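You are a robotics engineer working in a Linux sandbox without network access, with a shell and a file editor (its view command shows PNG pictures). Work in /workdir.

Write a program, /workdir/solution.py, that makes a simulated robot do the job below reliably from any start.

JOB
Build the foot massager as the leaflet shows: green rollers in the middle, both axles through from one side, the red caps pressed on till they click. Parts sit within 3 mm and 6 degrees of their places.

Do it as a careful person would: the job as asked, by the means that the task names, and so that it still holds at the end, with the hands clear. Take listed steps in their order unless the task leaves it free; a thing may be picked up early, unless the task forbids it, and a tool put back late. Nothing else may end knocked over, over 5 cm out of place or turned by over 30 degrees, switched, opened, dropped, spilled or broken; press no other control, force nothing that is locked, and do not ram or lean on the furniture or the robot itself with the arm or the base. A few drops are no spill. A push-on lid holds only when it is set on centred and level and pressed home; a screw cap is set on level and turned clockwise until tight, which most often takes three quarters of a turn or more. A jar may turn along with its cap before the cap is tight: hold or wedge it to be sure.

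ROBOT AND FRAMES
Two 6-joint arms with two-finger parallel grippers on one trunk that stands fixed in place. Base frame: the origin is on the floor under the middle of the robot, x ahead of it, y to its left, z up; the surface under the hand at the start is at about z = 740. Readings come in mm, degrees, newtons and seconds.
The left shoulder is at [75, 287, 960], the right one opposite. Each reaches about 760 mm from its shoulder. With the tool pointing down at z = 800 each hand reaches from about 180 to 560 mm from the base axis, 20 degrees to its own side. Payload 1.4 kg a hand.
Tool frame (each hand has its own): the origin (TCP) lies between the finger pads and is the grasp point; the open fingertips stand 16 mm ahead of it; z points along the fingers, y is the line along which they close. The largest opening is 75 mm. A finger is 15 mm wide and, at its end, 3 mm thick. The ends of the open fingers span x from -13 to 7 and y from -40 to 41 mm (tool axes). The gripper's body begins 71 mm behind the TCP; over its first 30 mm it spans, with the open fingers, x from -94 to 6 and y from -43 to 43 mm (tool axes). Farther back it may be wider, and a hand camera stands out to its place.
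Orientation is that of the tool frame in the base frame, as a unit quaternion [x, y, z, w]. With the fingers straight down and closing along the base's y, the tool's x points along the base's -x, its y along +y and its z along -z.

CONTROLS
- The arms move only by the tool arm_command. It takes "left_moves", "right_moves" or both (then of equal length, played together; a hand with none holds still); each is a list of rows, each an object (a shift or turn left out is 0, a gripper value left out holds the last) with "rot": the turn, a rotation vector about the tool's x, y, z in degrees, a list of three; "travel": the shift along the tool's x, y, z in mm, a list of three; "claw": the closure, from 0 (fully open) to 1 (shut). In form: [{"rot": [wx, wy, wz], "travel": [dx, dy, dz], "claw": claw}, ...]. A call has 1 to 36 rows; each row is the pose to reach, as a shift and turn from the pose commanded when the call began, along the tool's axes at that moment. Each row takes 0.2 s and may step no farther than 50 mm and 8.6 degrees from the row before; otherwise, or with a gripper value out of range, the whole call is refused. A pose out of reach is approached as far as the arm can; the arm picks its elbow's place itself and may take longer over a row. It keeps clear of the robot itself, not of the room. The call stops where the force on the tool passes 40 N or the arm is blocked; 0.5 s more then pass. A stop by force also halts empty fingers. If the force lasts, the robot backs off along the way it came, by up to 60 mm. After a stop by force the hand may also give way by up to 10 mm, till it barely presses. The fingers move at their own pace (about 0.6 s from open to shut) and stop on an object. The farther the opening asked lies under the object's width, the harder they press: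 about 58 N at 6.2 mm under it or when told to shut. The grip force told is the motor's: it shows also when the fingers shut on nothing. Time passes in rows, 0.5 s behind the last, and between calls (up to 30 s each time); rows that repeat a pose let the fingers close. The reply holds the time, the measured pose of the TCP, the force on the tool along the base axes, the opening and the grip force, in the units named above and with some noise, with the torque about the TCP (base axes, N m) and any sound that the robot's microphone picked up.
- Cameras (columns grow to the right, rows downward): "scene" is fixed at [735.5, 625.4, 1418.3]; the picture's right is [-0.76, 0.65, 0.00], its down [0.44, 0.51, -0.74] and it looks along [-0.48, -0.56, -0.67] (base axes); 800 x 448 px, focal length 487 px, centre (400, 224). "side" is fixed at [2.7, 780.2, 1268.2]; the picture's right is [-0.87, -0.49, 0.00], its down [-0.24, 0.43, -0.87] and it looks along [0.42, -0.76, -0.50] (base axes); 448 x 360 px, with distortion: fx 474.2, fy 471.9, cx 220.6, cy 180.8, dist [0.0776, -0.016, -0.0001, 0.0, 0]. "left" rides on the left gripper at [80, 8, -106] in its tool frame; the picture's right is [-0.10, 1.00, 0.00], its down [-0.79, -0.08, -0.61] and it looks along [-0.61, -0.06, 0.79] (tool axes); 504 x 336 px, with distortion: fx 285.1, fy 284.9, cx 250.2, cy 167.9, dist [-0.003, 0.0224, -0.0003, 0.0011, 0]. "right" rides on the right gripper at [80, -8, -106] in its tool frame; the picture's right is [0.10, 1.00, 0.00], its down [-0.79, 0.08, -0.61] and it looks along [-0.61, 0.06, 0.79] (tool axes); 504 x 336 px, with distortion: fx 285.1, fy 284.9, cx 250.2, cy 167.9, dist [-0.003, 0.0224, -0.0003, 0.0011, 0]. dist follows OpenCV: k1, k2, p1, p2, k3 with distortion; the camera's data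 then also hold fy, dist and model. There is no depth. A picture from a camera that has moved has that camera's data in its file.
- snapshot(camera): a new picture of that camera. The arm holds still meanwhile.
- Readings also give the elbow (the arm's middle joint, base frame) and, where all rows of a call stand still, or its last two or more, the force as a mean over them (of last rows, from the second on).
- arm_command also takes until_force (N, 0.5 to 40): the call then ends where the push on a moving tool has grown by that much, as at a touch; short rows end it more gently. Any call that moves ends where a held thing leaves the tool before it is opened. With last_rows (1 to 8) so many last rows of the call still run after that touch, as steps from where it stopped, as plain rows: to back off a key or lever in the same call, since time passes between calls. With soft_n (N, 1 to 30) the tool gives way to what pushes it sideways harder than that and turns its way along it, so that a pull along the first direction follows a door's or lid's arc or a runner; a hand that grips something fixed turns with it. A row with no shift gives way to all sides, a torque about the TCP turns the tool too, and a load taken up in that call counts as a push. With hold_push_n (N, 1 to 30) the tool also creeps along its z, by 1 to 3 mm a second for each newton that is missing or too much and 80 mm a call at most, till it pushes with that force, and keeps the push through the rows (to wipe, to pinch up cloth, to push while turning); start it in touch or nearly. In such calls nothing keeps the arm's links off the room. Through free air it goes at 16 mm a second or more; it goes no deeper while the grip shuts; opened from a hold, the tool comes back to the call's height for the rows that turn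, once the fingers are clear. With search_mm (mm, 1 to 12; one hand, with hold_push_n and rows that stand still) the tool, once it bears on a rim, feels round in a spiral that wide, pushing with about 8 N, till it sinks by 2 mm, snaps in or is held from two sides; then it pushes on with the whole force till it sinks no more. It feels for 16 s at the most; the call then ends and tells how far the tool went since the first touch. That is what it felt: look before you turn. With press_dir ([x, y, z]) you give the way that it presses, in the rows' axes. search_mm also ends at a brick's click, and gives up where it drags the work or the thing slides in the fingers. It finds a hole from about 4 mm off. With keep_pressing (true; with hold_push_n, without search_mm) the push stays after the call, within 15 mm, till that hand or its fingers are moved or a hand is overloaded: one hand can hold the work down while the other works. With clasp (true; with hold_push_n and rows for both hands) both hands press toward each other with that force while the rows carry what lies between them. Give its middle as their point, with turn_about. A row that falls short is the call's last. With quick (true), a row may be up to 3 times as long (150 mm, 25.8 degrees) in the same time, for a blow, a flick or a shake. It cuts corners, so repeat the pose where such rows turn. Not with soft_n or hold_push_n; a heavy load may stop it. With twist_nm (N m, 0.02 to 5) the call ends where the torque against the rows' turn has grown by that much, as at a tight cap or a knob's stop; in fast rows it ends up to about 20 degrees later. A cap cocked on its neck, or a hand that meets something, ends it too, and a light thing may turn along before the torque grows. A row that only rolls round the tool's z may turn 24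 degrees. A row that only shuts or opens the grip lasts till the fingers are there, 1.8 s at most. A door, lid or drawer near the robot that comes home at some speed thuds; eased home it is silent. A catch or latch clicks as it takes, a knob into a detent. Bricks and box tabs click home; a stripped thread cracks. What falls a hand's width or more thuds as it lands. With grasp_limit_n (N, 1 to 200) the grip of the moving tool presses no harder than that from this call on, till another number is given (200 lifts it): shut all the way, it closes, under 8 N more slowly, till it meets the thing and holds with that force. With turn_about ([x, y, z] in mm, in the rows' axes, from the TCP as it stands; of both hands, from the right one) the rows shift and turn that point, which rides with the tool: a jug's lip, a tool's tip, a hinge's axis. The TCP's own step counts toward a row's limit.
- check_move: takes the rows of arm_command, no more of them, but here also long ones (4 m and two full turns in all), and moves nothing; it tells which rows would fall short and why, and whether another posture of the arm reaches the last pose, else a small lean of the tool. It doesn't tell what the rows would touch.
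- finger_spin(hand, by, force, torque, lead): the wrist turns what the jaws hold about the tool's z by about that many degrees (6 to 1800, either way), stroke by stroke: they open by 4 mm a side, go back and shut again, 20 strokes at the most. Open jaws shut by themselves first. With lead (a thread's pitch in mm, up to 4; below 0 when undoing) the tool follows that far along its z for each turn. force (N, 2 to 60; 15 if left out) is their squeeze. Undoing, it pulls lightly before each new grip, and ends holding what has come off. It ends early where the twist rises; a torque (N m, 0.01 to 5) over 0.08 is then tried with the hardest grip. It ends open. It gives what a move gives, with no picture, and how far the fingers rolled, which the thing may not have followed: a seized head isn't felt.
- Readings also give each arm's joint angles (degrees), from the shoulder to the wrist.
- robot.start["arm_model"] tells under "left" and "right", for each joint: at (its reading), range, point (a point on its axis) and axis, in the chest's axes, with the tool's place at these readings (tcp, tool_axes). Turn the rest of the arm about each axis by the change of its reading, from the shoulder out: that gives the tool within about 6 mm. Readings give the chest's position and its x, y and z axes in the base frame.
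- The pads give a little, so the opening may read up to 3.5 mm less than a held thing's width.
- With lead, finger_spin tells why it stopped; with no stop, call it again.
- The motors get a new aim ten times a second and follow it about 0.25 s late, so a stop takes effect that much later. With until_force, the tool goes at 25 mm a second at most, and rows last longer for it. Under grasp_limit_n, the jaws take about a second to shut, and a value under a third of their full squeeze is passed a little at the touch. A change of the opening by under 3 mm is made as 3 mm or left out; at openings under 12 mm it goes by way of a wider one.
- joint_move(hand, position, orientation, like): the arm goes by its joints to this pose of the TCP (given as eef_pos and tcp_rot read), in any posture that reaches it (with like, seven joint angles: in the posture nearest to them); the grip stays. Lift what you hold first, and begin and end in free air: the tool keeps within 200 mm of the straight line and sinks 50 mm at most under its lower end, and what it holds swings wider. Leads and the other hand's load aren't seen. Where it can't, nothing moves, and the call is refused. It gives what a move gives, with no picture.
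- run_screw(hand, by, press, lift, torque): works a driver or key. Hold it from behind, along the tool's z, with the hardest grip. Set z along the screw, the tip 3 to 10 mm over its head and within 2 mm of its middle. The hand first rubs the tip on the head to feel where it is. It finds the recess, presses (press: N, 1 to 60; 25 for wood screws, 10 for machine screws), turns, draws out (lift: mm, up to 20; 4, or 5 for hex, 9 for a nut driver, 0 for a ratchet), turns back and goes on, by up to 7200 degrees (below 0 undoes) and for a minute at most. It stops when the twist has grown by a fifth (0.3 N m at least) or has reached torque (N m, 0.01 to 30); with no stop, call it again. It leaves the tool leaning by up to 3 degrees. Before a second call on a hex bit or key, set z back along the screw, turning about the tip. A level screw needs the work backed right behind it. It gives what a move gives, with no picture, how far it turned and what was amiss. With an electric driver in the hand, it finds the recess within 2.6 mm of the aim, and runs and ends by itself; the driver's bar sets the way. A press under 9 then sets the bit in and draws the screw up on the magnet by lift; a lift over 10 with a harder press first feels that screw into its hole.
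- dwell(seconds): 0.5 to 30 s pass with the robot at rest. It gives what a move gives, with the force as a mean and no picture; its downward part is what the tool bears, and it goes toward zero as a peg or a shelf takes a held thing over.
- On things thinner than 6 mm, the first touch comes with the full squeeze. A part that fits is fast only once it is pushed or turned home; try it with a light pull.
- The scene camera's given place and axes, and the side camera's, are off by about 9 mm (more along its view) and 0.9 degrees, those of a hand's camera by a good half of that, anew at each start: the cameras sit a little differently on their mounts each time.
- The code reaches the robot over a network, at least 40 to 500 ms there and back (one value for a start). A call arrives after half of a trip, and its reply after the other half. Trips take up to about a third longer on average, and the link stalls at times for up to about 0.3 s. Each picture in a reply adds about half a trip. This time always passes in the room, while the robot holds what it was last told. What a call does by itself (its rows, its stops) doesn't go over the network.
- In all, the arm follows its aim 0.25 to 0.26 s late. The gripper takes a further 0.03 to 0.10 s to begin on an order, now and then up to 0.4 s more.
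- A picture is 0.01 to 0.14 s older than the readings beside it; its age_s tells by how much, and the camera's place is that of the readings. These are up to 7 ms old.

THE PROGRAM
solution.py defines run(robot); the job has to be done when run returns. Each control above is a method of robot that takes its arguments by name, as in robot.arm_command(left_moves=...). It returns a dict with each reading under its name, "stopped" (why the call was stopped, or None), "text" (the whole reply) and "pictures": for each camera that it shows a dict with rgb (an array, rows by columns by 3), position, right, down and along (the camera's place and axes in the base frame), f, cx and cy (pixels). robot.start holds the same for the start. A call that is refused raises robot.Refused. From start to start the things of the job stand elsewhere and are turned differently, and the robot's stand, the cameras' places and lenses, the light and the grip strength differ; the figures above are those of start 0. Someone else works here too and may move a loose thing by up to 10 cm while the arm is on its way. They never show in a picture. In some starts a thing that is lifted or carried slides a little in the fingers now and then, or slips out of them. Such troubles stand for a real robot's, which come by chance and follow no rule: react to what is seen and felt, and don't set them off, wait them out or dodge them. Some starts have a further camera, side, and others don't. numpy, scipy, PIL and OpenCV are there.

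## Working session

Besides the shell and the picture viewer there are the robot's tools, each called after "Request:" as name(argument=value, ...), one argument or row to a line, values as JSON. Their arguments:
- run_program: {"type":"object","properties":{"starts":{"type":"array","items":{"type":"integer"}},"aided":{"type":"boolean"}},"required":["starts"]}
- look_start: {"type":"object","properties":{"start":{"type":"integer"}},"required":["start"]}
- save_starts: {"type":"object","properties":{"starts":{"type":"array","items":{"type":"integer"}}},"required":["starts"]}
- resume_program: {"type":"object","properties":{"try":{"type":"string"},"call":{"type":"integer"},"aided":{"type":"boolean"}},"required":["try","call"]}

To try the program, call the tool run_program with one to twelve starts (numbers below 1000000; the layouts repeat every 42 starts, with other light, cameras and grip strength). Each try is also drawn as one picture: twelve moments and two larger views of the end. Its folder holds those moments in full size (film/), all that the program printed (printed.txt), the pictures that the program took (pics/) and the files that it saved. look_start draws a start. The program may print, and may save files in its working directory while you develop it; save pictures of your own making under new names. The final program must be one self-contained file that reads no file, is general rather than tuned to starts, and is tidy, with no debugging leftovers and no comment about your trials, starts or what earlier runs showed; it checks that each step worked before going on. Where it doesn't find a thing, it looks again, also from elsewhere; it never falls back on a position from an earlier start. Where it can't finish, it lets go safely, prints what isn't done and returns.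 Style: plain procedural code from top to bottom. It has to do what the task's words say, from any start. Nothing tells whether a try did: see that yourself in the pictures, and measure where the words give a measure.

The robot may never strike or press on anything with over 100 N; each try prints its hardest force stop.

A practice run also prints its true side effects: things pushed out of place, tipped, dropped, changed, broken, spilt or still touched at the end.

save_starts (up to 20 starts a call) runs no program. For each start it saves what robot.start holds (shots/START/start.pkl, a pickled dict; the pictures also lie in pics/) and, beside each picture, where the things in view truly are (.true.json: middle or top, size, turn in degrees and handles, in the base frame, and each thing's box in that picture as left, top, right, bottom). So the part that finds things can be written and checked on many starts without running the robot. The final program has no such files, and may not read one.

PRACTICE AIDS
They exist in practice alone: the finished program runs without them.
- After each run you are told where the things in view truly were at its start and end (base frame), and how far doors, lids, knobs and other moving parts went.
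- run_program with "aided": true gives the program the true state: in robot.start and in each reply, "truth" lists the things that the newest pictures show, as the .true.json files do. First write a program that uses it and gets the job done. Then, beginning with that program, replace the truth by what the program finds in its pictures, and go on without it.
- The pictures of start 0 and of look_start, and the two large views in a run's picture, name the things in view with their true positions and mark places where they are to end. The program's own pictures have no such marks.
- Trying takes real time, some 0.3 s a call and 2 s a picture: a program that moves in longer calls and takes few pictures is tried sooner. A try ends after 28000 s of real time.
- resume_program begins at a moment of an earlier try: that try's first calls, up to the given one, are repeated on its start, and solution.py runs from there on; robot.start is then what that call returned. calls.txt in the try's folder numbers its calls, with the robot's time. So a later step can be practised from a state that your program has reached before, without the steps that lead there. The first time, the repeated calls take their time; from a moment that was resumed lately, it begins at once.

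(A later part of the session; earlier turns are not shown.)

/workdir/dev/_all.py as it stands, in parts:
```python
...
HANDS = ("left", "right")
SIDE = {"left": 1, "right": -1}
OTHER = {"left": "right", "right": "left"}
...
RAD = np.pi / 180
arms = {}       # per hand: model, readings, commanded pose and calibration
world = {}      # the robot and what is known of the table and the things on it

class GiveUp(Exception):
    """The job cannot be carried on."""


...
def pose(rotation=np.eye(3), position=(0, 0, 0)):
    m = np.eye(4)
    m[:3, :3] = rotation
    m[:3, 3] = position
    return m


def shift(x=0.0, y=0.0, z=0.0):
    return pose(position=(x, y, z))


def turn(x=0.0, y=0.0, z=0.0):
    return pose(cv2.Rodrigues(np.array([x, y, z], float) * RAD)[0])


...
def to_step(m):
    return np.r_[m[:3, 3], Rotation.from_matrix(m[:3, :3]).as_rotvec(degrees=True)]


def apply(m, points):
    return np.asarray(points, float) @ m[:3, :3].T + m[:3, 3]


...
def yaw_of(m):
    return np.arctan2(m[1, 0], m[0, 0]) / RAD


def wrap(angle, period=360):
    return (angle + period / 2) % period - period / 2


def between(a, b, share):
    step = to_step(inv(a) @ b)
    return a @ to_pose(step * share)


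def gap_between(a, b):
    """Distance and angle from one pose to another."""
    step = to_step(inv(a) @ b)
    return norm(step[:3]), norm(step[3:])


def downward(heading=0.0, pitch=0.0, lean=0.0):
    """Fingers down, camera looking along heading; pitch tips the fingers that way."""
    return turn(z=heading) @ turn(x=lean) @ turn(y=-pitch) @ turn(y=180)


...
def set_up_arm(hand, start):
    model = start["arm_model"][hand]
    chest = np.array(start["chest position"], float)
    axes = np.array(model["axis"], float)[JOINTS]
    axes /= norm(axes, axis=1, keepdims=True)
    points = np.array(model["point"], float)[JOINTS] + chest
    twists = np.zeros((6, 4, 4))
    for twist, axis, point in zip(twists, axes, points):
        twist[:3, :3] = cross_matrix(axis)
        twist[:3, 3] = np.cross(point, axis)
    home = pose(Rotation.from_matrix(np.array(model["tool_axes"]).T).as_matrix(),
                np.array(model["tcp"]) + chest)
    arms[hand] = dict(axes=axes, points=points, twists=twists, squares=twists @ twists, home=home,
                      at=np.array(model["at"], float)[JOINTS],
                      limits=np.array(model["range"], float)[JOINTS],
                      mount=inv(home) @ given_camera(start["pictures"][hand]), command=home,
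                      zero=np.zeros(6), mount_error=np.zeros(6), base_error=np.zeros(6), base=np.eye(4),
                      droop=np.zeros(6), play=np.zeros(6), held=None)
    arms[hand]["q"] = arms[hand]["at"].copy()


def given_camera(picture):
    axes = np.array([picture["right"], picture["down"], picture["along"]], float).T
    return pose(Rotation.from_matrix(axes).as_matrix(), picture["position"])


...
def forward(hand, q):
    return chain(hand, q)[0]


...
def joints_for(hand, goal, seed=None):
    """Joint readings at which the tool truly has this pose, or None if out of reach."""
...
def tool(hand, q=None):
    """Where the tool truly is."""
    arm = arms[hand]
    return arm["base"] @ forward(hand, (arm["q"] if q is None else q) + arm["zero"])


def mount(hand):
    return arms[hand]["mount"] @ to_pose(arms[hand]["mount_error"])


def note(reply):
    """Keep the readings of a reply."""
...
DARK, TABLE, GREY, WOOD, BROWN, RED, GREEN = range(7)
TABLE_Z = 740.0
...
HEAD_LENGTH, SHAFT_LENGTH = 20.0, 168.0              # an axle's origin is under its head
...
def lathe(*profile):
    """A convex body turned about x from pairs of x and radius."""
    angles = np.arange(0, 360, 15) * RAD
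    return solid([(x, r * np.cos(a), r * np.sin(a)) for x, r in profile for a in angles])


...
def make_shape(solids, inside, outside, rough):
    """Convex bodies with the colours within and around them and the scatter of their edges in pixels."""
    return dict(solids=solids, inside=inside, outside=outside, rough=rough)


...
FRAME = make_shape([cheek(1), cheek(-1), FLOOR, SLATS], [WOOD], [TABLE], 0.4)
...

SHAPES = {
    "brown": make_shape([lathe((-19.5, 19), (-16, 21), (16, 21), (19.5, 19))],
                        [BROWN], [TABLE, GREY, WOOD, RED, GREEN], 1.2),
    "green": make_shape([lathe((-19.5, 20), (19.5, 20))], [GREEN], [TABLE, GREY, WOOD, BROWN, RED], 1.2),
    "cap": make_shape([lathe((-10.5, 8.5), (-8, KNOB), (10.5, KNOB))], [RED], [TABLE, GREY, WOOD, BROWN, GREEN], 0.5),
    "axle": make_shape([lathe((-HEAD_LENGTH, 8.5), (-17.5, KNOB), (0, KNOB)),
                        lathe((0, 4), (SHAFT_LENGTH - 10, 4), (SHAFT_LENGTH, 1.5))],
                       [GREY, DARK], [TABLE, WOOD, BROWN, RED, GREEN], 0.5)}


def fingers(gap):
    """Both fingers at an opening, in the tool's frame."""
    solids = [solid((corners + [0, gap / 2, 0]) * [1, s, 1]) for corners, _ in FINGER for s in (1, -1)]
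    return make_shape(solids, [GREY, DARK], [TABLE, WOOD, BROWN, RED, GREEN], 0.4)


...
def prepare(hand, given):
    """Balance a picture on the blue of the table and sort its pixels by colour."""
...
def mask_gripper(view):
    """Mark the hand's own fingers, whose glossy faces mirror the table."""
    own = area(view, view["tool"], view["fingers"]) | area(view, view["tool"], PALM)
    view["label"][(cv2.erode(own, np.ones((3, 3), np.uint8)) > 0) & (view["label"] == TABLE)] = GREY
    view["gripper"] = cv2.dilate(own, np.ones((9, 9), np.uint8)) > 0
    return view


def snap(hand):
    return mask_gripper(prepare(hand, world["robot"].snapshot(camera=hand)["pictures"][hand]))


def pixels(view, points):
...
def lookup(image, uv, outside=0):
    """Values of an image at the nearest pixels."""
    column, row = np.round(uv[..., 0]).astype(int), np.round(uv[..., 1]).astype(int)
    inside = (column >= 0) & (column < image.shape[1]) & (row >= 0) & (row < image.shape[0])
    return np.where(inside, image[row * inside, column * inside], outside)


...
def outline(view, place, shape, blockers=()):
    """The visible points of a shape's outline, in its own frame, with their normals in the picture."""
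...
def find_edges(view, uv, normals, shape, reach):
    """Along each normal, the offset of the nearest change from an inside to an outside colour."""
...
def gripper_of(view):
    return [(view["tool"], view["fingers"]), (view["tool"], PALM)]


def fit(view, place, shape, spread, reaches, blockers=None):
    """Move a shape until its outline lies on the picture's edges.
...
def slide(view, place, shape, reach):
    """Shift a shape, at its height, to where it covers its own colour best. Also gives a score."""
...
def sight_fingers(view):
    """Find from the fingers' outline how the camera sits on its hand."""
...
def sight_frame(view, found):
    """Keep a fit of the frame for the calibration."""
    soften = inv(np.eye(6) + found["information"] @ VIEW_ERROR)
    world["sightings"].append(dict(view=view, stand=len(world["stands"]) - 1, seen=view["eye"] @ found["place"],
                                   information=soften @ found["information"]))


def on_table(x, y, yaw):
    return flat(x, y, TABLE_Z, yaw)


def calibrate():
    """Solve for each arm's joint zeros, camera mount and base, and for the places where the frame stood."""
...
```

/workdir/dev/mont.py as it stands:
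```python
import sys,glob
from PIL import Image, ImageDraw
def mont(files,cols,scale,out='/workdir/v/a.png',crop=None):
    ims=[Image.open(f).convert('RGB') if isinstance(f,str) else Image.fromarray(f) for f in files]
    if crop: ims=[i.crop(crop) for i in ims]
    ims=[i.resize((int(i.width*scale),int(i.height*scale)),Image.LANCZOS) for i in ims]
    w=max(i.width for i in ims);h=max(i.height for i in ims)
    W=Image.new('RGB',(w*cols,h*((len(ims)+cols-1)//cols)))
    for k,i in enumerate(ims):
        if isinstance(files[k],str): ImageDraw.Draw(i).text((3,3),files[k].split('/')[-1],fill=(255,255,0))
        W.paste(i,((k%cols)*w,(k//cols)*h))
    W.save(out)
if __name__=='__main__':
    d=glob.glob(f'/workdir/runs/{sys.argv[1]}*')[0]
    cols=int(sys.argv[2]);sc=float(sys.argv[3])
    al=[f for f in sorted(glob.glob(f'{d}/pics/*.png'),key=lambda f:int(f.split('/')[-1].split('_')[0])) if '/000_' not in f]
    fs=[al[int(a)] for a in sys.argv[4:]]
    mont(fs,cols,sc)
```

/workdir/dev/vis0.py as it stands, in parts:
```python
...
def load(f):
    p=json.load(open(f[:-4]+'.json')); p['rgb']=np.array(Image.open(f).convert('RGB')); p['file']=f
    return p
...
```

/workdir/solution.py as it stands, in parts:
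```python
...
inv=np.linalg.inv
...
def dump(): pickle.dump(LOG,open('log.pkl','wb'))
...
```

View /workdir/v/a.png

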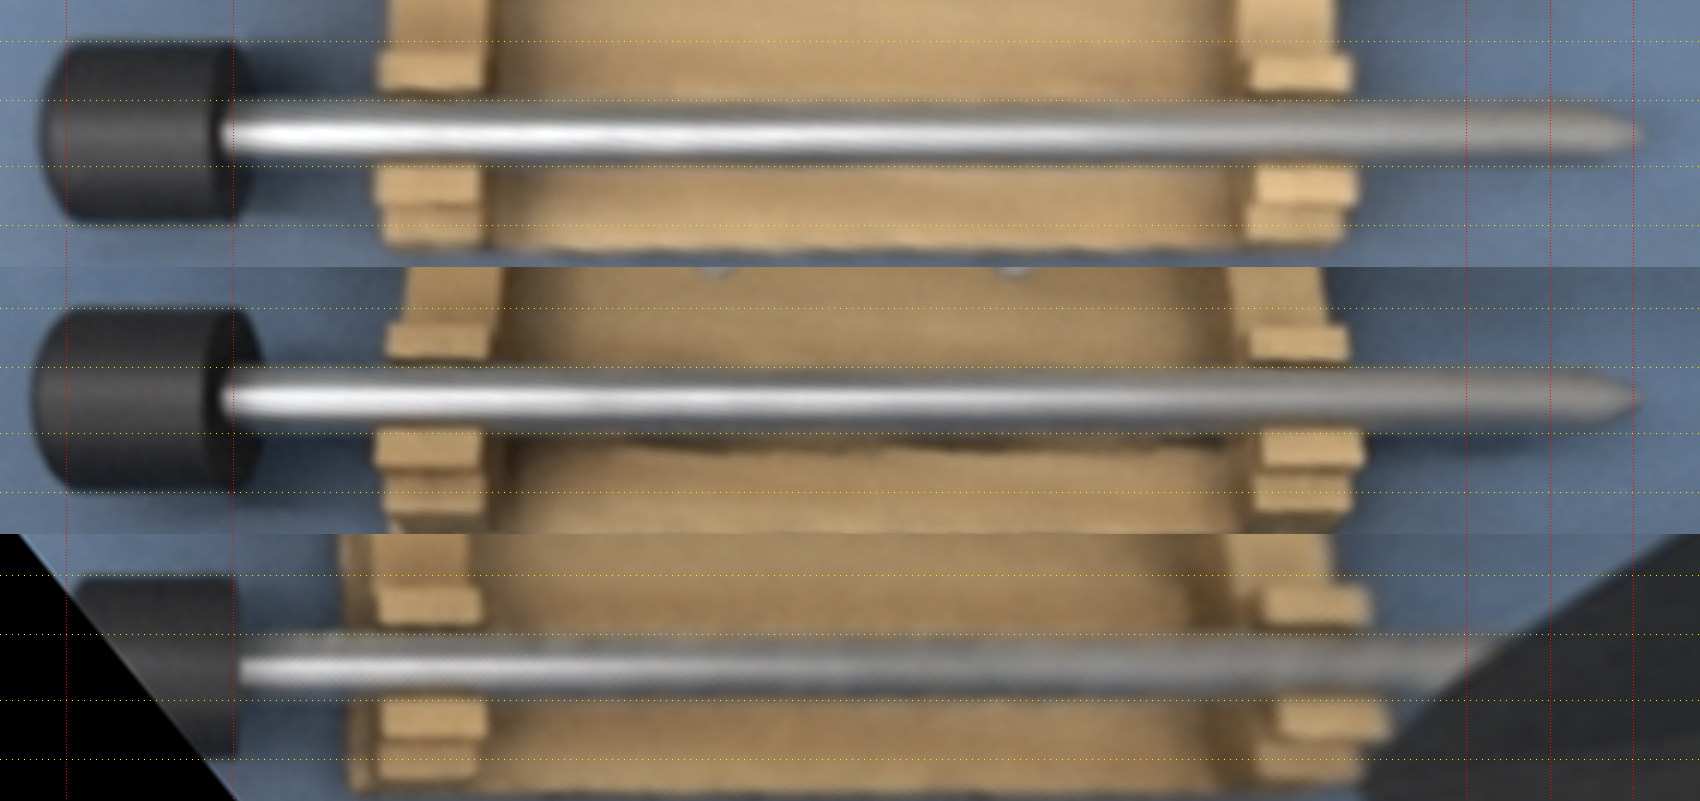

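```bash
cd /workdir; python3 - <<'EOF'
s=open('src/b_shapes.py').read()
i=s.index('SHAPES = {');j=s.index('def fingers')
s=s[:i]+'''SHAPES = {
    "brown": make_shape([lathe((-19.4, 19), (-16, 20.6), (16, 20.6), (19.4, 19))],
                        [BROWN], [TABLE, GREY, WOOD, RED, GREEN], 1.2),
    "green": make_shape([lathe((-19.4, 20), (19.4, 20))], [GREEN], [TABLE, GREY, WOOD, BROWN, RED], 1.0),
    "cap": make_shape([lathe((-10.2, 8.2), (-7.7, 10.7), (10.2, 10.7))], [RED], [TABLE, GREY, WOOD, BROWN, GREEN], 0.5),
    "axle": make_shape([lathe((-HEAD_LENGTH, 8.2), (-17.5, 10.7), (0, 10.7)),
                        lathe((0, 3.9), (SHAFT_LENGTH - 7, 3.7), (SHAFT_LENGTH, 1.3))],
                       [GREY, DARK], [TABLE, WOOD, BROWN, RED, GREEN], 0.5)}


'''+s[j:]
s+='''def hand_points(gap):
    """Points on the fingers, the palm and the camera, in the tool's frame."""
    points = []
    for z in (16, 12, 6, 0, -7, -14, -22, -32, -44, -56):
        slant = np.interp(z, [-67, -24.5, 14.2, 16], [-80, -42, -7, -3])
        thick = np.interp(z, [-67, -47, -11.5, 16], [24, 22, 7.5, 3])
        points += [(x, s * (gap / 2 + y), z) for x in np.linspace(slant, 5.5, 5) for y in (0, thick) for s in (1, -1)]
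    points += itertools.product((-94, -44, 7), (-62, 0, 62), (-63, -130))
    points += itertools.product((65, 108), (-32, 32), (-135, -90))
    return np.array(points, float)


'''
open('src/b_shapes.py','w').write(s)
EOF
cat > src/e_motion.py <<'EOF'
# ---------------------------------------------------------------- moving

FRICTION = np.array([0.43, 0.8, 0.4, 0.4, 0.35, 0.38])      # degrees by which a joint trails its command
STIFFNESS = np.array([1.3, 1.25, 1.25, 0.3, 0.3, 0.3])      # N m for each further degree
CLEAR_HEIGHT = TABLE_Z + 72                                 # above everything but the leaflet


def command(aims, hold=0):
    """Play commanded joint angles, given per hand in lists of one length. False if cut short."""
    tracks = {hand: [arms[hand]["command"]] for hand in aims}
    for angles in zip(*aims.values()):
        legs = {hand: (tracks[hand][-1], forward(hand, q)) for hand, q in zip(aims, angles)}
        count = int(max(max(np.divide(gap_between(*leg), (45, 7))) for leg in legs.values())) + 1
        for hand, leg in legs.items():
            tracks[hand] += [between(*leg, (i + 1) / count) for i in range(count)]
    tracks = {hand: track[1:] + track[-1:] * hold for hand, track in tracks.items()}
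    while any(tracks.values()):
        steps = {hand: [to_step(inv(arms[hand]["command"]) @ goal) for goal in track[:36]]
                 for hand, track in tracks.items()}
        count = min(len(list(itertools.takewhile(lambda step: norm(step[3:]) < 120, each))) for each in steps.values())
        moves = {hand + "_moves": [dict(travel=step[:3].tolist(), rot=step[3:].tolist(), claw=arms[hand]["claw"])
                                   for step in each[:count]] for hand, each in steps.items()}
        reply = note(world["robot"].arm_command(**moves))
        world["heard"] += reply["text"]
        halted = reply["stopped"] or "out of reach" in reply["text"]
        if halted: say("HALT", reply["stopped"], [l for l in reply["text"].split("\n") if "reach" in l])  #D
        for hand in aims:
            arm = arms[hand]
            arm["command"] = forward(hand, arm["q"] + arm["droop"]) if halted else tracks[hand][count - 1]
            tracks[hand] = tracks[hand][count:]
        if halted:
            return False
    return True


def led(hand, path):
    """Commands for a path of joint angles, each joint led by its friction."""
    arm = arms[hand]
    aims, way, passed = [], np.zeros(6), arm["q"].copy()
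    for q in path:
        moving = abs(q - passed) > 0.08
        way[moving] = np.sign(q - passed)[moving]
        passed[moving] = q[moving]
        aims.append(q + arm["droop"] + FRICTION * way)
    return aims, way


def follow(hand, path, touching=False):
    """Go along a path of joint angles, and learn from a free move how far each joint droops."""
    arm = arms[hand]
    aims, way = led(hand, path)
    before = arm["q"]
    done = command({hand: aims}, hold=1)
    if done and not touching:
        short = path[-1] - arm["q"]
        arm["droop"] += np.where((way != 0) | (abs(arm["q"] - before) > 0.2), 0.6 * np.clip(short, -1.5, 1.5), 0)
    trace(hand, path, aims, way, before, touching)  #D
    return done


def eased(count):
    share = np.arange(1, count + 1) / count
    return share * share * (3 - 2 * share)


def line(hand, q, goal, pace):
    """Joint angles along a straight line from q to a pose, about pace mm apart."""
    start = tool(hand, q)
    path = []
    for share in eased(int(max(np.divide(gap_between(start, goal), (pace, 4.5)))) + 2):
        q = joints_for(hand, between(start, goal, share), q)
        if q is None:
            raise Mishap("a place is out of reach")
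        path.append(q)
    return path


def move(hand, goal, pace=10, touching=False):
    return follow(hand, line(hand, arms[hand]["q"], goal, pace), touching)


def miss(hand, goal, points):
    """How far the farthest of these points of the tool is from where the goal wants it."""
    return norm(apply(tool(hand), points) - apply(goal, points), axis=-1).max()


def settle(hand, goal, tolerance=1.2, points=((0, 0, 0),)):
    """Correct what friction and droop have left of a move."""
    for _ in range(6):
        if miss(hand, goal, points) < tolerance:
            break
        follow(hand, line(hand, arms[hand]["q"], goal, 10)[-1:] * 2)
    return miss(hand, goal, points)


def set_gap(hand, gap):
    arm = arms[hand]
    arm["claw"] = float(1 - gap / 75)
    note(world["robot"].arm_command(**{hand + "_moves": [dict(claw=arm["claw"])]}))


def swept(hand, gap=75):
    """Points on the hand and on what it holds, in the tool's frame."""
    held = arms[hand]["held"]
    if held is None:
        return hand_points(gap)
    return np.vstack([hand_points(gap)] + [apply(held["grip"], corners[::3]) for corners, _ in held["shape"]["solids"]])


def aloft(points, height=CLEAR_HEIGHT):
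    return points[:, 2].min() >= height and clear_of_leaflet(points)


def raised(hand, place):
    """The pose above this one at which the hand is clear of the things on the table."""
    return shift(z=max(0.0, CLEAR_HEIGHT + 6 - apply(place, swept(hand))[:, 2].min())) @ place


def swing(hand, start, end):
    """Joint angles from start to end, the shoulder drawn back on the way as far as needed."""
    points = swept(hand)
    shares = eased(int(max(abs(end - start).max() / 5, gap_between(tool(hand, start), tool(hand, end))[0] / 30)) + 2)
    floor = min(CLEAR_HEIGHT, *(apply(tool(hand, q), points)[:, 2].min() for q in (start, end))) - 6
    for back in range(0, 36, 5):
        path = [start + (end - start) * share - np.eye(6)[1] * back * np.sin(np.pi * share) for share in shares]
        if all(aloft(apply(tool(hand, q), points), floor) for q in path[1:-1]):
            return path
    raise Mishap("there is no free way for the " + hand + " hand")


def travel(hand, goal):
    """Go up, across and down to a pose."""
    arm = arms[hand]
    path = [arm["q"]]
    up, over = raised(hand, tool(hand)), raised(hand, goal)
    if gap_between(up, tool(hand))[0] > 8:
        path += line(hand, path[-1], up, 15)
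    end = joints_for(hand, over)
    if end is None:
        raise Mishap("a place is out of reach")
    path += swing(hand, path[-1], end)
    if over[2, 3] > goal[2, 3]:
        path += line(hand, end, goal, 12)
    arm["parked"] = False
    if not follow(hand, path[1:]):
        raise Mishap("the " + hand + " hand was stopped on its way")


def park(hand):
    if not arms[hand]["parked"]:
        travel(hand, shift(270, SIDE[hand] * 330, 920) @ downward())
        arms[hand]["parked"] = True


def bearing(hand, point):
    """The direction from a hand's shoulder to a point."""
    way = np.asarray(point)[:2] - arms[hand]["points"][0, :2]
    return np.arctan2(way[1], way[0]) / RAD


DETOURS = sorted(itertools.product((0, 20, -20, 45, -45), (0, 12, -12, 24, -24, 36), (0, 15, -15, 30, -30), (1, 0.85)),
                 key=lambda d: np.square([d[0] / 15, d[1] / 12, d[2] / 12, (1 - d[3]) * 10]).sum())


def look(hand, target, heading, tilt, distance, off_axis=25):
    """A picture of a point, seen at tilt from above toward heading or as nearly so as the arm can.

    The point is seen off_axis degrees from the fingers' direction; under 35 they cannot hide it.
    """
    ray = np.array([-np.sin(off_axis * RAD), 0, np.cos(off_axis * RAD)])
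    points = swept(hand)
    for swerve, tip, lean, scale in DETOURS:
        place = (shift(*target) @ downward(heading + swerve, tilt + tip - off_axis, lean)
                 @ shift(*-(mount(hand)[:3, 3] + ray * distance * scale)))
        if aloft(apply(place, points)) and joints_for(hand, place) is not None:
            travel(hand, place)
            return snap(hand)
    return None


EOF
cat > src/f_survey.py <<'EOF'
# ---------------------------------------------------------------- the frame's place

def fit_frame(view, place):
    found = fit(view, place, FRAME, [20, 20, 20, 4, 4, 4], [10, 8, 6, 4, 3, 2, 2])
    level = found["place"][2, 2] > np.cos(10 * RAD) and abs(found["place"][2, 3] - TABLE_Z) < 35
    found["score"] = found["agree"] * found["share"] if level and found["agree"] > 45 and found["share"] > 0.55 else 0
    return found


def spot_frame(view):
    """The best fit of the frame anywhere in a picture."""
    wood = seen_from_above(view, TABLE_Z + 30) == WOOD
    density = cv2.blur(wood.astype(np.float32), (27, 27))
    guesses = []
    for x, y in peaks(density, 0.35, 70)[:5]:
        tried = [slide(view, on_table(x, y, yaw), FRAME, 35) for yaw in range(0, 180, 12)]
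        guesses += sorted(tried, key=lambda each: -each[1])[:3]
    fits = [fit_frame(view, place) for place, _ in sorted(guesses, key=lambda each: -each[1])[:7]]
    return max(fits, key=lambda found: found["score"], default=dict(score=0))


def add_stand(place):
    world["stands"].append(np.array([place[0, 3], place[1, 3], yaw_of(place)]))
    world["frame"] = on_table(*world["stands"][-1])


def take_in_frame(view):
    """Find the frame in a picture, where it was or anywhere else, and calibrate with it."""
    expected = world["frame"]
    found = fit_frame(view, slide(view, expected, FRAME, 50)[0])
    if not found["score"]:
        found = spot_frame(view)
    if not found["score"]:
        say("frame not in view"); show(view, [(expected, FRAME)], "noframe")  #D
        return False
    if (inv(expected) @ found["place"])[0, 0] < 0:
        flip = np.diag([-1, -1, 1, -1, -1, 1])
        found.update(place=found["place"] @ turn(z=180), information=flip @ found["information"] @ flip)
    trained = sum(sighting["view"]["hand"] == view["hand"] for sighting in world["sightings"]) > 4
    distance, angle = gap_between(expected, found["place"])
    say("frame seen", view["hand"], found["agree"], found["share"], to_step(inv(expected) @ found["place"]))  #D
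    if distance > (9 if trained else 60) or angle > (3 if trained else 12):
        add_stand(found["place"])
    sight_frame(view, found)
    calibrate()
    return True


def study_frame(hand, count):
    """Look at the frame from all round, which calibrates the arm near it."""
    park(OTHER[hand])
    for i, swerve in enumerate(np.linspace(-95, 95, count)):
        middle = apply(world["frame"], (0, 0, 25))
        view = look(hand, middle, bearing(hand, middle) + swerve, (15, 42)[i % 2], (310, 280)[i % 2])
        if view:
            world["views"].append(view)
            take_in_frame(view)


# ---------------------------------------------------------------- a map of the table

CELL = 4.0
MAP_CORNER = np.array([100.0, -600.0])
GRID = np.stack(np.meshgrid(np.arange(100, 860, CELL), np.arange(-600, 700, CELL), indexing="ij"), -1)
UNSEEN = 255


def on_map(layer, points, outside=0):
    return lookup(layer, ((np.asarray(points)[..., :2] - MAP_CORNER) / CELL)[..., ::-1], outside)


def seen_from_above(view, height):
    """The picture's colours laid on the map, as if everything were at this height."""
    points = np.dstack([GRID, np.full(GRID.shape[:2], height)])
    label = lookup(np.where(view["gripper"], UNSEEN, view["label"]), pixels(view, points), UNSEEN)
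    return np.where(norm(points - view["camera"][:3, 3], axis=2) < 560, label, UNSEEN)


def peaks(layer, least, apart):
    """The places of a map's highest values, the best first."""
    layer, found = layer.copy(), []
    while layer.max() > least and len(found) < 12:
        found.append(GRID[np.unravel_index(layer.argmax(), layer.shape)])
        layer[norm(GRID - found[-1], axis=2) < apart] = least
    return found


def clear_of_leaflet(points):
    """The leaflet leans away from the robot, so there is more room higher up."""
    if "leaflet" not in world:
        return True
    height = points[:, 2:] - TABLE_Z
    room = on_map(world["leaflet"], points - height * [0.4, 0, 0], 99)
    return bool(((room > 10) | (height[:, 0] > 285)).all())


def survey(hand):
    """Pictures of this hand's half of the table."""
    park(OTHER[hand])
    side = SIDE[hand]
    spots = [(290, 340, 22, 0), (290, 90, 22, 0), (440, 90, 24, 0), (440, 330, 24, 0),
             (590, 330, 40, 0), (590, 90, 40, 0)]
    views = [look(hand, (x, side * y + 50, TABLE_Z), heading, tilt, 350) for x, y, tilt, heading in spots]
    views = [view for view in views if view]
    world["views"] += views
    return views


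def find_frame(views):
    found, view = max(((spot_frame(view), view) for view in views), key=lambda each: each[0]["score"])
    say("spotted", found["score"], found.get("place", np.eye(4))[:3, 3])  #D
    if found["score"]:
        add_stand(found["place"])
        sight_frame(view, found)
        calibrate()
    return found["score"] > 0


EOF
python3 - <<'EOF'
s=open('/workdir/src/a_geom.py').read()
s=s.replace('''class GiveUp(Exception):
    """The job cannot be carried on."""''','''class Mishap(Exception):
    """A step went wrong."""''')
s=s.replace("droop=np.zeros(6), play=np.zeros(6), held=None)","droop=np.zeros(6), play=np.zeros(6), claw=0.0, held=None, parked=False)")
open('/workdir/src/a_geom.py','w').write(s)
EOF
cat > dev/devkit.py <<'EOF'


# ======== development only
import pickle, time, os, sys, traceback
from PIL import Image
np.set_printoptions(precision=1, suppress=True, linewidth=200)
DEV = dict(n=0, trace=[], shown=0, t=0, truth={}, t0=time.time(), offline=False)
PAL = np.array([(0,0,0),(60,90,200),(128,128,128),(240,200,100),(130,60,20),(255,0,0),(0,200,0)], np.uint8)
def say(*a):
    text = f"[{DEV['n']} {DEV['t']:.0f}s] " + " ".join(f"{x:.2f}" if isinstance(x, float) else str(x) for x in a)
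    if DEV["offline"]: print(text); return
    with open("log.txt", "a") as f: f.write(text + "\n")
def trace(hand, path, aims, way, before, touching):
    DEV["trace"].append(dict(n=DEV["n"], hand=hand, goal=path[-1], aim=aims[-1], way=way, before=before, q=arms[hand]["q"], touching=touching, rows=len(path), droop=arms[hand]["droop"].copy()))
def draw(view, items=(), k=2, gamma=.8, blockers=None, lab=False):
    im = cv2.resize(PAL[view['label']] if lab else (255*(view['rgb'].clip(0,255)/255)**gamma).astype(np.uint8), None, fx=k, fy=k, interpolation=cv2.INTER_NEAREST if lab else cv2.INTER_CUBIC)
    for place, shape in items:
        P, N = outline(view, place, shape, gripper_of(view) if blockers is None else blockers); uv = pixels(view, apply(place, P))
        if len(uv) == 0: continue
        o = find_edges(view, uv, N, shape, 3)
        for u, x in zip(uv, o): cv2.circle(im, tuple(int(round(a)) for a in (u+.5)*k-.5), 1, (255,0,255) if np.isnan(x) else (0,255,255) if abs(x) < 2*shape['rough'] else (255,255,0), -1)
    return im
def show(view, items, name, blockers=None):
    if DEV["offline"]: return
    Image.fromarray(draw(view, items, blockers=blockers)).save(f"o{DEV['n']:03d}_{name}.jpg", quality=88)
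def checkpoint(name):
    keep = {k: v for k, v in world.items() if k != "robot"}
    def slim(v): return {k: (x if k not in ("rgb", "light") else x.astype(np.float16)) for k, x in v.items()}
    memo = {}
    def one(v, full):
        if id(v) not in memo: memo[id(v)] = slim(v) if full else {k: x for k, x in v.items() if k in ("hand", "q")}
        return memo[id(v)]
    keep["views"] = [one(v, name in ("survey", "studied")) for v in world["views"]]
    if name not in ("survey", "studied"): keep["views"] = []
    keep["sightings"] = [dict(s, view=one(s["view"], False)) for s in world["sightings"]]
    pickle.dump((arms, keep, DEV), open(f"state_{name}.pkl", "wb")); say("CHECKPOINT", name)
def restore(path):
    A, W, D = pickle.load(open(path, "rb"))
    arms.clear(); arms.update(A); world.update(W); DEV.update({k: D[k] for k in ("n", "t", "truth")})
    for v in world["views"]:
        for k in ("rgb", "light"): v[k] = v[k].astype(np.float32)
class Spy:
    def __init__(self, robot): self.robot = robot; self.start = robot.start; self.Refused = robot.Refused; self.see(robot.start)
    def see(self, r):
        DEV["t"] = r.get("t", DEV["t"])
        if r.get("truth"): DEV["truth"][DEV["n"]] = r["truth"]
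        odd = [l for l in r.get("text", "").split("\n") if l and not l.startswith(("t:", "left", "right", "chest"))]
        if odd and "t" in r and DEV["n"]: say("TEXT", odd)
        return r
    def __getattr__(self, name):
        def call(**k):
            r = getattr(self.robot, name)(**k); DEV["n"] += 1
            return self.see(r)
        return call
def truth(name=""):
    if not DEV["truth"]: return []
    return [(t["name"][:6], t["centre"], t["yaw"], t["tilt"]) for t in DEV["truth"][max(DEV["truth"])] if name in t["name"]]
EOF
cat > build.py <<'EOF'
"""build.py final | dev [extra.py]"""
import sys,glob,re
src=''.join(open(f).read() for f in sorted(glob.glob('/workdir/src/*.py')))
if sys.argv[1]=='final':
    src=''.join(l for l in src.splitlines(True) if not l.rstrip().endswith('#D')).rstrip()+'\n'
else:
    src+=open('/workdir/dev/devkit.py').read()
    src+=open('/workdir/dev/'+(sys.argv[2] if len(sys.argv)>2 else 'main.py')).read()
compile(src,'solution.py','exec')
open('/workdir/solution.py','w').write(src)
print(len(src.splitlines()),'lines')
EOF
cat > dev/m1.py <<'EOF'
def run(robot):
    robot = Spy(robot)
    world.update(robot=robot, sightings=[], stands=[], views=[], heard="")
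    for hand in HANDS: set_up_arm(hand, robot.start)
    note(robot.start)
    world["views"] += [sight_fingers(prepare(hand, robot.start["pictures"][hand])) for hand in HANDS]
    try:
        survey("left"); survey("right")
        checkpoint("survey")
        find_frame(world["views"])
        study_frame("right", 7); study_frame("left", 7)
        say(world["stands"], truth("frame"), [s["misfit"].round() for s in world["sightings"]])
        rng = np.random.default_rng(0)
        for k in range(6):
            g = shift(*(np.array([400, 150, 860]) + rng.uniform(-60, 60, 3) * [1, 1, .2])) @ downward(-80 + rng.uniform(-20, 20), 25)
            travel("left", g); e = [miss("left", g, [(0, 0, 0)])]
            for i in range(4): follow("left", [joints_for("left", g)] * 2); e.append(miss("left", g, [(0, 0, 0)]))
            for i in range(3): g = shift(y=-25) @ g; move("left", g); e.append(miss("left", g, [(0, 0, 0)]))
            say("settle", np.array(e))
    finally:
        checkpoint("studied"); say("real", time.time() - DEV["t0"])
EOF
cat > dev/lib.py <<'EOF'
"""offline access to the solution's pieces"""
import glob,pickle,os,json,time
_src=''.join(open(f).read() for f in sorted(glob.glob('/workdir/src/*.py')))+open('/workdir/dev/devkit.py').read()
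open('/workdir/dev/_all.py','w').write(_src)
exec(compile(_src,'/workdir/dev/_all.py','exec'))
DEV['offline']=True
np.set_printoptions(precision=2,suppress=True,linewidth=200)
from mont import mont
def begin_offline(st):
    arms.clear();world.clear();world.update(sightings=[],stands=[],views=[])
    for h in HANDS: set_up_arm(h,st)
    note(st)
    return {h:sight_fingers(prepare(h,st['pictures'][h])) for h in HANDS}
def crop(view,im,pt,r,k):
    u,v=(pixels(view,np.array(pt))*k).astype(int);im=np.pad(im,((r*k*2,)*2,(r*k*2,)*2,(0,0)));u=np.clip(u,-r*k,504*k)+2*r*k;v=np.clip(v,-r*k,336*k)+2*r*k
    return np.ascontiguousarray(im[v-r*k:v+r*k,u-r*k:u+r*k])
def load_pic(f,gap=75):
    p=json.load(open(f[:-4]+'.json'));p['rgb']=np.array(Image.open(f).convert('RGB'));h='left' if 'left' in f.split('/')[-1] else 'right'
    arms[h]['gap']=gap;C=given_camera(p)@inv(arms[h]['mount']);arms[h]['q']=joints_for(h,arms[h]['base']@C)+arms[h]['zero']
    return mask_gripper(prepare(h,p))
EOF
cat > dev/t21.py <<'EOF'
from lib import *
ok=0
for s in range(42):
    V=begin_offline(pickle.load(open(f'/workdir/shots/{s}/start.pkl','rb')))
    t=[t for f in glob.glob(f'/workdir/shots/{s}/pics/*.true.json') for t in json.load(open(f))['things'] if 'frame' in t['name']][0]
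    out=[];t0=time.time()
    for h in HANDS:
        f=spot_frame(V[h])
        out.append((round(f['score']),round(f['share'],2),(f['place'][:2,3]-t['centre'][:2]).round().tolist(),round(wrap(yaw_of(f['place'])-t['yaw'],180))) if f['score'] else None)
    print(s,t['centre'][:2],out,round(time.time()-t0,1))
t0=time.time();n=0;bad=0;rng=np.random.default_rng(0)
for h in HANDS:
  for i in range(400):
    q=np.array([rng.uniform(-20,70),rng.uniform(0,80),rng.uniform(20,130),rng.uniform(-20,85),rng.uniform(45,135),rng.uniform(-115,115)])
    M=tool(h,q)
    if M[2,2]>-.6: continue
    r=joints_for(h,M);n+=1;bad+=r is None or abs(r-q).max()>.5
print(n,bad,(time.time()-t0)/n)
EOF
cd dev; export OMP_NUM_THREADS=1; python3 t21.py; cd ..; python3 build.py dev m1.py
```

```text
0 [426.0, 309.0] [(105, 1.0, [10.0, -38.0], -4), None] 1.1
1 [559.0, 242.0] [(58, 0.97, [-27.0, 31.0], 6), None] 1.2
2 [285.0, -29.0] [(131, 0.93, [0.0, -6.0], -1), (84, 0.98, [-6.0, 2.0], 0)] 1.2
3 [488.0, 35.0] [(119, 1.0, [-8.0, -2.0], -1), (114, 0.99, [17.0, 6.0], -2)] 1.2
4 [476.0, -39.0] [(58, 0.84, [6.0, -18.0], 0), None] 1.2
5 [421.0, 209.0] [(122, 0.99, [15.0, -22.0], -5), (91, 0.98, [50.0, 2.0], -7)] 1.1
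6 [483.0, 37.0] [None, (131, 0.96, [-21.0, 9.0], 3)] 0.9
7 [487.0, 57.0] [(81, 1.0, [7.0, 10.0], 1), None] 0.7
8 [468.0, 174.0] [(32, 0.56, [-91.0, -430.0], 82), (40, 0.59, [-93.0, -523.0], 80)] 0.9
9 [391.0, 137.0] [(170, 0.99, [-8.0, 17.0], -6), None] 1.1
10 [487.0, -1.0] [(119, 1.0, [-8.0, -14.0], -2), None] 0.5
11 [490.0, -38.0] [(89, 1.0, [-1.0, -8.0], 1), (90, 0.98, [-14.0, 5.0], 0)] 1.0
12 [500.0, 104.0] [(118, 1.0, [-3.0, -12.0], 2), (84, 0.97, [-36.0, 16.0], 7)] 0.8
13 [522.0, 98.0] [(75, 0.97, [21.0, 15.0], 1), None] 0.2
14 [480.0, 1.0] [(67, 1.0, [-3.0, -7.0], 1), None] 0.3
15 [355.0, 111.0] [(149, 0.94, [-4.0, 1.0], -1), None] 0.9
16 [516.0, 52.0] [(80, 0.92, [-16.0, -13.0], -2), None] 0.5
17 [483.0, 278.0] [(122, 0.98, [4.0, -6.0], 0), None] 0.8
18 [447.0, 35.0] [(135, 1.0, [4.0, -4.0], 1), (108, 0.97, [-21.0, 11.0], 3)] 0.9
19 [428.0, -11.0] [None, (123, 0.87, [3.0, 3.0], 1)] 0.7
20 [490.0, 105.0] [(68, 0.91, [-11.0, 4.0], 3), None] 0.4
21 [428.0, 59.0] [(135, 0.99, [-5.0, 1.0], 0), (142, 0.98, [-4.0, -2.0], 0)] 0.9
22 [479.0, 127.0] [(129, 1.0, [-5.0, 13.0], 1), (106, 0.97, [8.0, 5.0], -2)] 0.9
23 [528.0, -15.0] [(76, 0.97, [5.0, -37.0], -4), None] 0.6
24 [463.0, 63.0] [(98, 0.9, [-9.0, 10.0], -2), (85, 0.99, [-8.0, 4.0], 0)] 0.9
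25 [427.0, 30.0] [(119, 0.99, [-1.0, 12.0], 2), (101, 0.99, [10.0, 10.0], 0)] 0.8
26 [358.0, 176.0] [(170, 0.96, [-7.0, -4.0], -5), None] 0.9
27 [364.0, 99.0] [(181, 1.0, [-4.0, -19.0], -1), (115, 0.87, [11.0, -5.0], -3)] 0.9
28 [485.0, 46.0] [(158, 0.98, [3.0, -8.0], 2), (100, 0.98, [7.0, 3.0], 0)] 0.9
29 [462.0, 154.0] [(114, 0.95, [-8.0, -3.0], 2), (28, 0.56, [-42.0, -315.0], 36)] 0.7
30 [601.0, 170.0] [(50, 1.0, [7.0, -13.0], -1), None] 0.4
31 [549.0, 67.0] [(67, 0.95, [16.0, 26.0], 2), None] 0.6
32 [373.0, 86.0] [(155, 0.98, [-3.0, -12.0], 1), None] 0.8
33 [376.0, 42.0] [(143, 0.99, [5.0, -36.0], -3), (114, 0.93, [15.0, 1.0], -3)] 0.9
34 [324.0, -5.0] [(30, 0.56, [-87.0, 208.0], -19), (88, 0.9, [8.0, 8.0], 0)] 0.6
35 [507.0, 43.0] [(58, 0.95, [-26.0, -1.0], -1), None] 0.3
36 [508.0, 194.0] [(92, 1.0, [-14.0, 9.0], -1), None] 0.9
37 [524.0, 300.0] [(112, 0.95, [-5.0, 18.0], 3), None] 0.9
38 [537.0, 250.0] [(61, 0.76, [-4.0, 1.0], -1), (34, 0.56, [-115.0, -418.0], -81)] 0.7
39 [310.0, -7.0] [(129, 0.9, [-5.0, 30.0], 2), None] 0.9
40 [468.0, 292.0] [(98, 0.91, [-15.0, 10.0], -1), None] 0.8
41 [557.0, -14.0] [(77, 0.92, [2.0, -18.0], -1), None] 0.5
440 0 0.00047878893938931553
947 lines
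```

```bash
cd /workdir; sed -i 's/found\["share"\] > 0.55 else 0/found["share"] > 0.68 else 0/' src/f_survey.py; python3 build.py dev m1.py
```

```text
947 lines
```

Request:
run_program(
  starts=[0,2,20],
  aided=true,
)

```text
start 0: the program ran to its end; ended at 181 s after 105 calls; force stops 0; side effects: none; picture: runs/010_start0/film.png
truly, at the start (base frame, mm): massager frame middle [426.0, 309.0, 767.0], turned 79.0 degrees; ribbed roller middle [426.0, -170.0, 772.0], turned 65.0 degrees; studded roller middle [426.0, -310.0, 772.0], turned -96.0 degrees; ribbed roller middle [351.0, -240.0, 772.0], turned -145.0 degrees; ribbed roller middle [351.0, -310.0, 772.0], turned -158.0 degrees; studded roller middle [351.0, -170.0, 772.0], turned -12.0 degrees; ribbed roller middle [426.0, -240.0, 772.0], turned -96.0 degrees; steel axle middle [254.0, 271.0, 760.0], turned 0.0 degrees; steel axle middle [308.0, 271.0, 760.0], turned 0.0 degrees; axle cap middle [291.0, -211.0, 761.0], turned 90.0 degrees; axle cap middle [291.0, -271.0, 761.0], turned 90.0 degrees; leaflet middle [659.0, 95.0, 873.0], turned -93.0 degrees
truly, at the end (base frame, mm): massager frame middle [426.0, 309.0, 767.0], turned 79.0 degrees; ribbed roller middle [426.0, -170.0, 772.0], turned 65.0 degrees; studded roller middle [426.0, -310.0, 772.0], turned -96.0 degrees; ribbed roller middle [351.0, -240.0, 772.0], turned -145.0 degrees; ribbed roller middle [351.0, -310.0, 772.0], turned -158.0 degrees; studded roller middle [351.0, -170.0, 772.0], turned -12.0 degrees; ribbed roller middle [426.0, -240.0, 772.0], turned -96.0 degrees; steel axle middle [254.0, 271.0, 760.0], turned 0.0 degrees; steel axle middle [308.0, 271.0, 760.0], turned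 0.0 degrees; axle cap middle [291.0, -211.0, 761.0], turned 90.0 degrees; axle cap middle [291.0, -271.0, 761.0], turned 90.0 degrees; leaflet middle [659.0, 95.0, 873.0], turned -93.0 degrees

start 2: the program ran to its end; ended at 169 s after 106 calls; force stops 0; side effects: none; picture: runs/010_start2/film.png
truly, at the start (base frame, mm): massager frame middle [285.0, -29.0, 767.0], turned 35.0 degrees; ribbed roller middle [426.0, -170.0, 772.0], turned 65.0 degrees; studded roller middle [426.0, -310.0, 772.0], turned -96.0 degrees; ribbed roller middle [351.0, -240.0, 772.0], turned -145.0 degrees; ribbed roller middle [351.0, -310.0, 772.0], turned -158.0 degrees; studded roller middle [351.0, -170.0, 772.0], turned -12.0 degrees; ribbed roller middle [426.0, -240.0, 772.0], turned -95.0 degrees; steel axle middle [253.0, 271.0, 760.0], turned 0.0 degrees; steel axle middle [307.0, 271.0, 760.0], turned 0.0 degrees; axle cap middle [291.0, -211.0, 761.0], turned 90.0 degrees; axle cap middle [291.0, -271.0, 761.0], turned 90.0 degrees; leaflet middle [598.0, 3.0, 873.0], turned -95.0 degrees
truly, at the end (base frame, mm): massager frame middle [285.0, -29.0, 767.0], turned 35.0 degrees; ribbed roller middle [426.0, -170.0, 772.0], turned 65.0 degrees; studded roller middle [426.0, -310.0, 772.0], turned -96.0 degrees; ribbed roller middle [351.0, -240.0, 772.0], turned -145.0 degrees; ribbed roller middle [351.0, -310.0, 772.0], turned -158.0 degrees; studded roller middle [351.0, -170.0, 772.0], turned -12.0 degrees; ribbed roller middle [426.0, -240.0, 772.0], turned -95.0 degrees; steel axle middle [253.0, 271.0, 760.0], turned 0.0 degrees; steel axle middle [307.0, 271.0, 760.0], turned 0.0 degrees; axle cap middle [291.0, -211.0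, 761.0], turned 90.0 degrees; axle cap middle [291.0, -271.0, 761.0], turned 90.0 degrees; leaflet middle [598.0, 3.0, 873.0], turned -95.0 degrees

start 20: the program ran to its end; ended at 190 s after 105 calls; force stops 0; side effects: none; picture: runs/010_start20/film.png
truly, at the start (base frame, mm): massager frame middle [490.0, 105.0, 767.0], turned -136.0 degrees; ribbed roller middle [626.0, -120.0, 772.0], turned 65.0 degrees; studded roller middle [626.0, -260.0, 772.0], turned -96.0 degrees; ribbed roller middle [551.0, -190.0, 772.0], turned -145.0 degrees; ribbed roller middle [551.0, -260.0, 772.0], turned -158.0 degrees; studded roller middle [551.0, -120.0, 772.0], turned -12.0 degrees; ribbed roller middle [626.0, -190.0, 772.0], turned -96.0 degrees; steel axle middle [454.0, 321.0, 760.0], turned 0.0 degrees; steel axle middle [508.0, 321.0, 760.0], turned 0.0 degrees; axle cap middle [491.0, -161.0, 761.0], turned 90.0 degrees; axle cap middle [491.0, -221.0, 761.0], turned 90.0 degrees
truly, at the end (base frame, mm): massager frame middle [490.0, 105.0, 767.0], turned -136.0 degrees; ribbed roller middle [626.0, -120.0, 772.0], turned 65.0 degrees; studded roller middle [626.0, -260.0, 772.0], turned -96.0 degrees; ribbed roller middle [551.0, -190.0, 772.0], turned -145.0 degrees; ribbed roller middle [551.0, -260.0, 772.0], turned -158.0 degrees; studded roller middle [551.0, -120.0, 772.0], turned -12.0 degrees; ribbed roller middle [626.0, -190.0, 772.0], turned -96.0 degrees; steel axle middle [454.0, 321.0, 760.0], turned 0.0 degrees; steel axle middle [508.0, 321.0, 760.0], turned 0.0 degrees; axle cap middle [491.0, -161.0, 761.0], turned 90.0 degrees; axle cap middle [491.0, -221.0, 761.0], turned 90.0 degrees
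```

```bash
cd /workdir; for s in 0 2 20; do cat runs/010_start$s/log.txt | cut -c1-260; done; ls -la runs/010_start0; df -h /workdir | tail -1
```

```text
[26 39s] CHECKPOINT survey
[26 39s] spotted 189.00 [432.  301.7 743.1]
[28 47s] frame seen right 168 0.83 [ 10.6 -10.8  11.9  -1.5  -1.1   3.9]
[30 50s] frame seen right 160 0.86 [ 1.6  1.9  3.1 -0.1 -0.4 -0.1]
[32 52s] frame seen right 177 0.99 [-0.4 -0.   0.5  0.  -0.   0. ]
[34 56s] frame seen right 204 0.94 [-0.8 -1.9  0.4 -0.6 -0.1 -0.5]
[36 59s] frame seen right 170 0.93 [-2.3  0.5 -1.7  0.   0.2  0.1]
[38 61s] frame seen right 164 0.86 [-0.3  0.9 -1.5  0.2 -0.2  0.2]
[40 65s] frame seen right 142 0.92 [0.  2.1 1.3 0.3 0.  0.5]
[44 79s] frame seen left 195 0.97 [-3.8  0.2 -0.7 -0.4  0.5  0. ]
[46 82s] frame seen left 192 0.97 [-0.5 -0.9  0.3  0.1 -0.1 -0.1]
[48 85s] frame seen left 191 0.97 [-0.5  2.1  0.2  0.3  0.3  0. ]
[50 89s] frame seen left 240 0.98 [ 0.  -1.9  0.9 -0.6  0.   0.2]
[52 92s] frame seen left 179 0.96 [-0.9  1.1 -0.3  0.2  0.1  0.1]
[54 96s] frame seen left 186 0.96 [ 1.3 -1.   0.1 -0.3 -0.1  0. ]
[56 99s] frame seen left 183 0.91 [-0.3 -0.1 -1.  -0.4  0.1  0. ]
[56 99s] [array([415.5, 315.3,  80. ])] [('massag', [426.0, 309.0, 767.0], 79.0, 0)] [np.float64(1.0), np.float64(0.0), np.float64(3.0), np.float64(2.0), np.float64(3.0), np.float64(2.0), np.float64(10.0), np.float64(6.0), np.float64(4.0), np.float64(9.0), np.
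[65 120s] settle [1.  1.2 0.8 1.4 0.8 1.3 0.9 3.2]
[73 132s] settle [3.9 1.8 1.7 2.6 1.8 4.2 1.2 0.9]
[81 145s] settle [1.6 1.3 0.9 0.6 2.1 2.8 1.8 0.8]
[89 157s] settle [1.2 1.6 2.  1.6 1.9 2.7 1.7 2.2]
[97 169s] settle [2.8 2.6 1.4 1.8 1.  1.8 1.5 1.6]
[105 181s] settle [3.8 1.5 0.7 0.6 0.6 3.4 1.4 1.5]
[105 181s] CHECKPOINT studied
[105 181s] real 123.47
[26 37s] CHECKPOINT survey
[26 37s] spotted 132.75 [283.5 -33.5 740.9]
[28 44s] frame seen right 187 0.99 [ 0.1  1.4 -0.   0.5  0.7  1.8]
[30 47s] frame seen right 138 0.69 [ 3.  -0.9  1.8 -0.1 -0.1  0.1]
[32 50s] frame seen right 188 0.97 [-1.8  0.3 -0.9  0.3 -0.1  0. ]
[34 53s] frame seen right 185 0.98 [ 4.1  1.   0.9 -0.  -0.5  0. ]
[36 56s] frame seen right 178 0.96 [-0.8  0.1  0.  -0.   0.3  0.1]
[38 59s] frame seen right 223 0.98 [ 1.5  2.7  0.6  0.5 -0.1  0. ]
[40 62s] frame seen right 189 0.98 [ 0.1  0.5 -0.  -0.3  0.3  0.1]
[45 77s] frame seen left 187 0.96 [-2.5 -0.7  2.3 -0.4  0.1  0. ]
[47 80s] frame seen left 183 0.92 [-0.6 -0.9  0.7 -0.1  0.   0. ]
[49 83s] frame seen left 181 0.94 [-0.2 -0.3 -0.1  0.2  0.1 -0. ]
[51 85s] frame seen left 213 0.91 [-0.4 -2.4  1.6 -0.7 -0.   0.2]
[53 88s] frame seen left 180 0.96 [ 0.2 -0.5 -0.4  0.  -0.   0.1]
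[55 91s] frame seen left 134 0.70 [ 0.1 -1.8  0.5 -0.4 -0.   0.1]
[57 94s] frame seen left 198 0.97 [-0.6 -0.2 -0.8 -0.4 -0.1 -0.1]
[57 94s] [array([286.8, -30.1,  35. ])] [('massag', [285.0, -29.0, 767.0], 35.0, 0)] [np.float64(1.0), np.float64(4.0), np.float64(2.0), np.float64(1.0), np.float64(4.0), np.float64(6.0), np.float64(3.0), np.float64(2.0), np.float64(4.0), np.float64(1.0), np.f
[66 111s] settle [3.  1.3 4.5 1.3 0.8 3.2 2.  2. ]
[74 123s] settle [4.4 2.9 0.6 2.7 0.6 4.  1.2 1.8]
[82 135s] settle [1.7 0.9 1.5 0.8 2.2 1.7 1.4 1.4]
[90 146s] settle [1.5 1.3 1.8 0.6 0.6 3.  3.6 1.4]
[98 157s] settle [5.1 1.  1.6 1.7 1.1 3.9 1.8 0.8]
[106 169s] settle [3.7 0.5 1.1 1.2 0.4 3.  1.  1. ]
[106 169s] CHECKPOINT studied
[106 169s] real 115.39
[26 39s] CHECKPOINT survey
[26 39s] spotted 145.16 [486.7 118.3 734.3]
[28 49s] frame seen right 168 0.97 [24.9 29.9 23.5  2.3 -6.1 -3.8]
[30 53s] frame seen right 166 0.88 [-5.1 -1.   1.8 -0.3 -0.6 -0.2]
[32 56s] frame seen right 163 0.91 [30.  -2.  28.  -0.2 -4.5  0. ]
[34 60s] frame seen right 193 0.98 [-0.1  0.9  0.2 -0.3  0.1 -0.1]
[36 63s] frame seen right 158 0.87 [ 1.7  1.8 -1.3 -0.1  0.  -0. ]
[38 67s] frame not in view
[40 72s] frame seen right 163 0.94 [-17.8   1.3 -15.6  -0.5   1.7  -0.2]
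[44 86s] frame seen left 184 0.97 [16.3 -1.7 -0.7  0.3 -0.2 -0. ]
[46 89s] frame seen left 160 0.78 [-0.3 -1.6  0.7 -1.   0.1  0.1]
[48 92s] frame seen left 191 0.96 [ 1.4 -0.3  0.5  0.3 -0.4  0.2]
[50 95s] frame seen left 218 0.93 [ 0.4 -0.9  0.  -0.4  0.   0.1]
[52 98s] frame seen left 177 0.95 [-0.2 -0.1  0.1  0.1  0.   0.2]
[54 102s] frame seen left 185 0.93 [ 1.   0.7 -0.1  0.1  0.3  0. ]
[56 105s] frame seen left 145 0.76 [ 0.3 -0.6  0.3 -0.4  0.1 -0.1]
[56 105s] [array([493.2,  94.1,  41.9]), array([491.6,  91.9,  41.9])] [('massag', [490.0, 105.0, 767.0], -136.0, 0)] [np.float64(1.0), np.float64(0.0), np.float64(1.0), np.float64(4.0), np.float64(10.0), np.float64(3052.0), np.float64(2.0), np.float64(5.0), n
[65 126s] settle [1.4 2.6 0.5 1.1 1.2 1.3 0.6 0.8]
[73 139s] settle [4.6 1.9 1.9 1.  1.7 3.2 2.2 0.6]
[81 152s] settle [2.8 1.3 2.1 2.1 1.3 2.1 0.7 0.4]
[89 164s] settle [3.2 1.3 1.8 1.4 1.7 2.1 0.5 1. ]
[97 177s] settle [3.4 1.1 1.5 2.  0.8 0.8 0.8 0.8]
[105 190s] settle [1.5 3.8 2.5 1.2 1.1 1.7 1.4 0.6]
[105 190s] CHECKPOINT studied
[105 190s] real 126.49
total 71380
drwxr-xr-x  4 agent agent     4096 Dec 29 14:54 .
drwxr-xr-x 14 agent agent     4096 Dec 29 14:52 ..
-rw-r--r--  1 agent agent     2275 Jan  1  1970 calls.txt
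drwxr-xr-x  2 agent agent     4096 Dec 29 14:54 film
-rw-r--r--  1 agent agent  1395027 Jan  1  1970 film.png
-rw-r--r--  1 agent agent     1738 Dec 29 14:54 log.txt
drwxr-xr-x  2 agent agent     4096 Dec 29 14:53 pics
-rw-r--r--  1 agent agent        0 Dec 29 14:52 printed.txt
-rw-r--r--  1 agent agent    42268 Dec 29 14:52 solution.py
-rw-r--r--  1 agent agent 47799490 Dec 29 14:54 state_studied.pkl
-rw-r--r--  1 agent agent 23822707 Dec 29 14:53 state_survey.pkl
/dev/vda        252G  2.3G   79G   3% /
```

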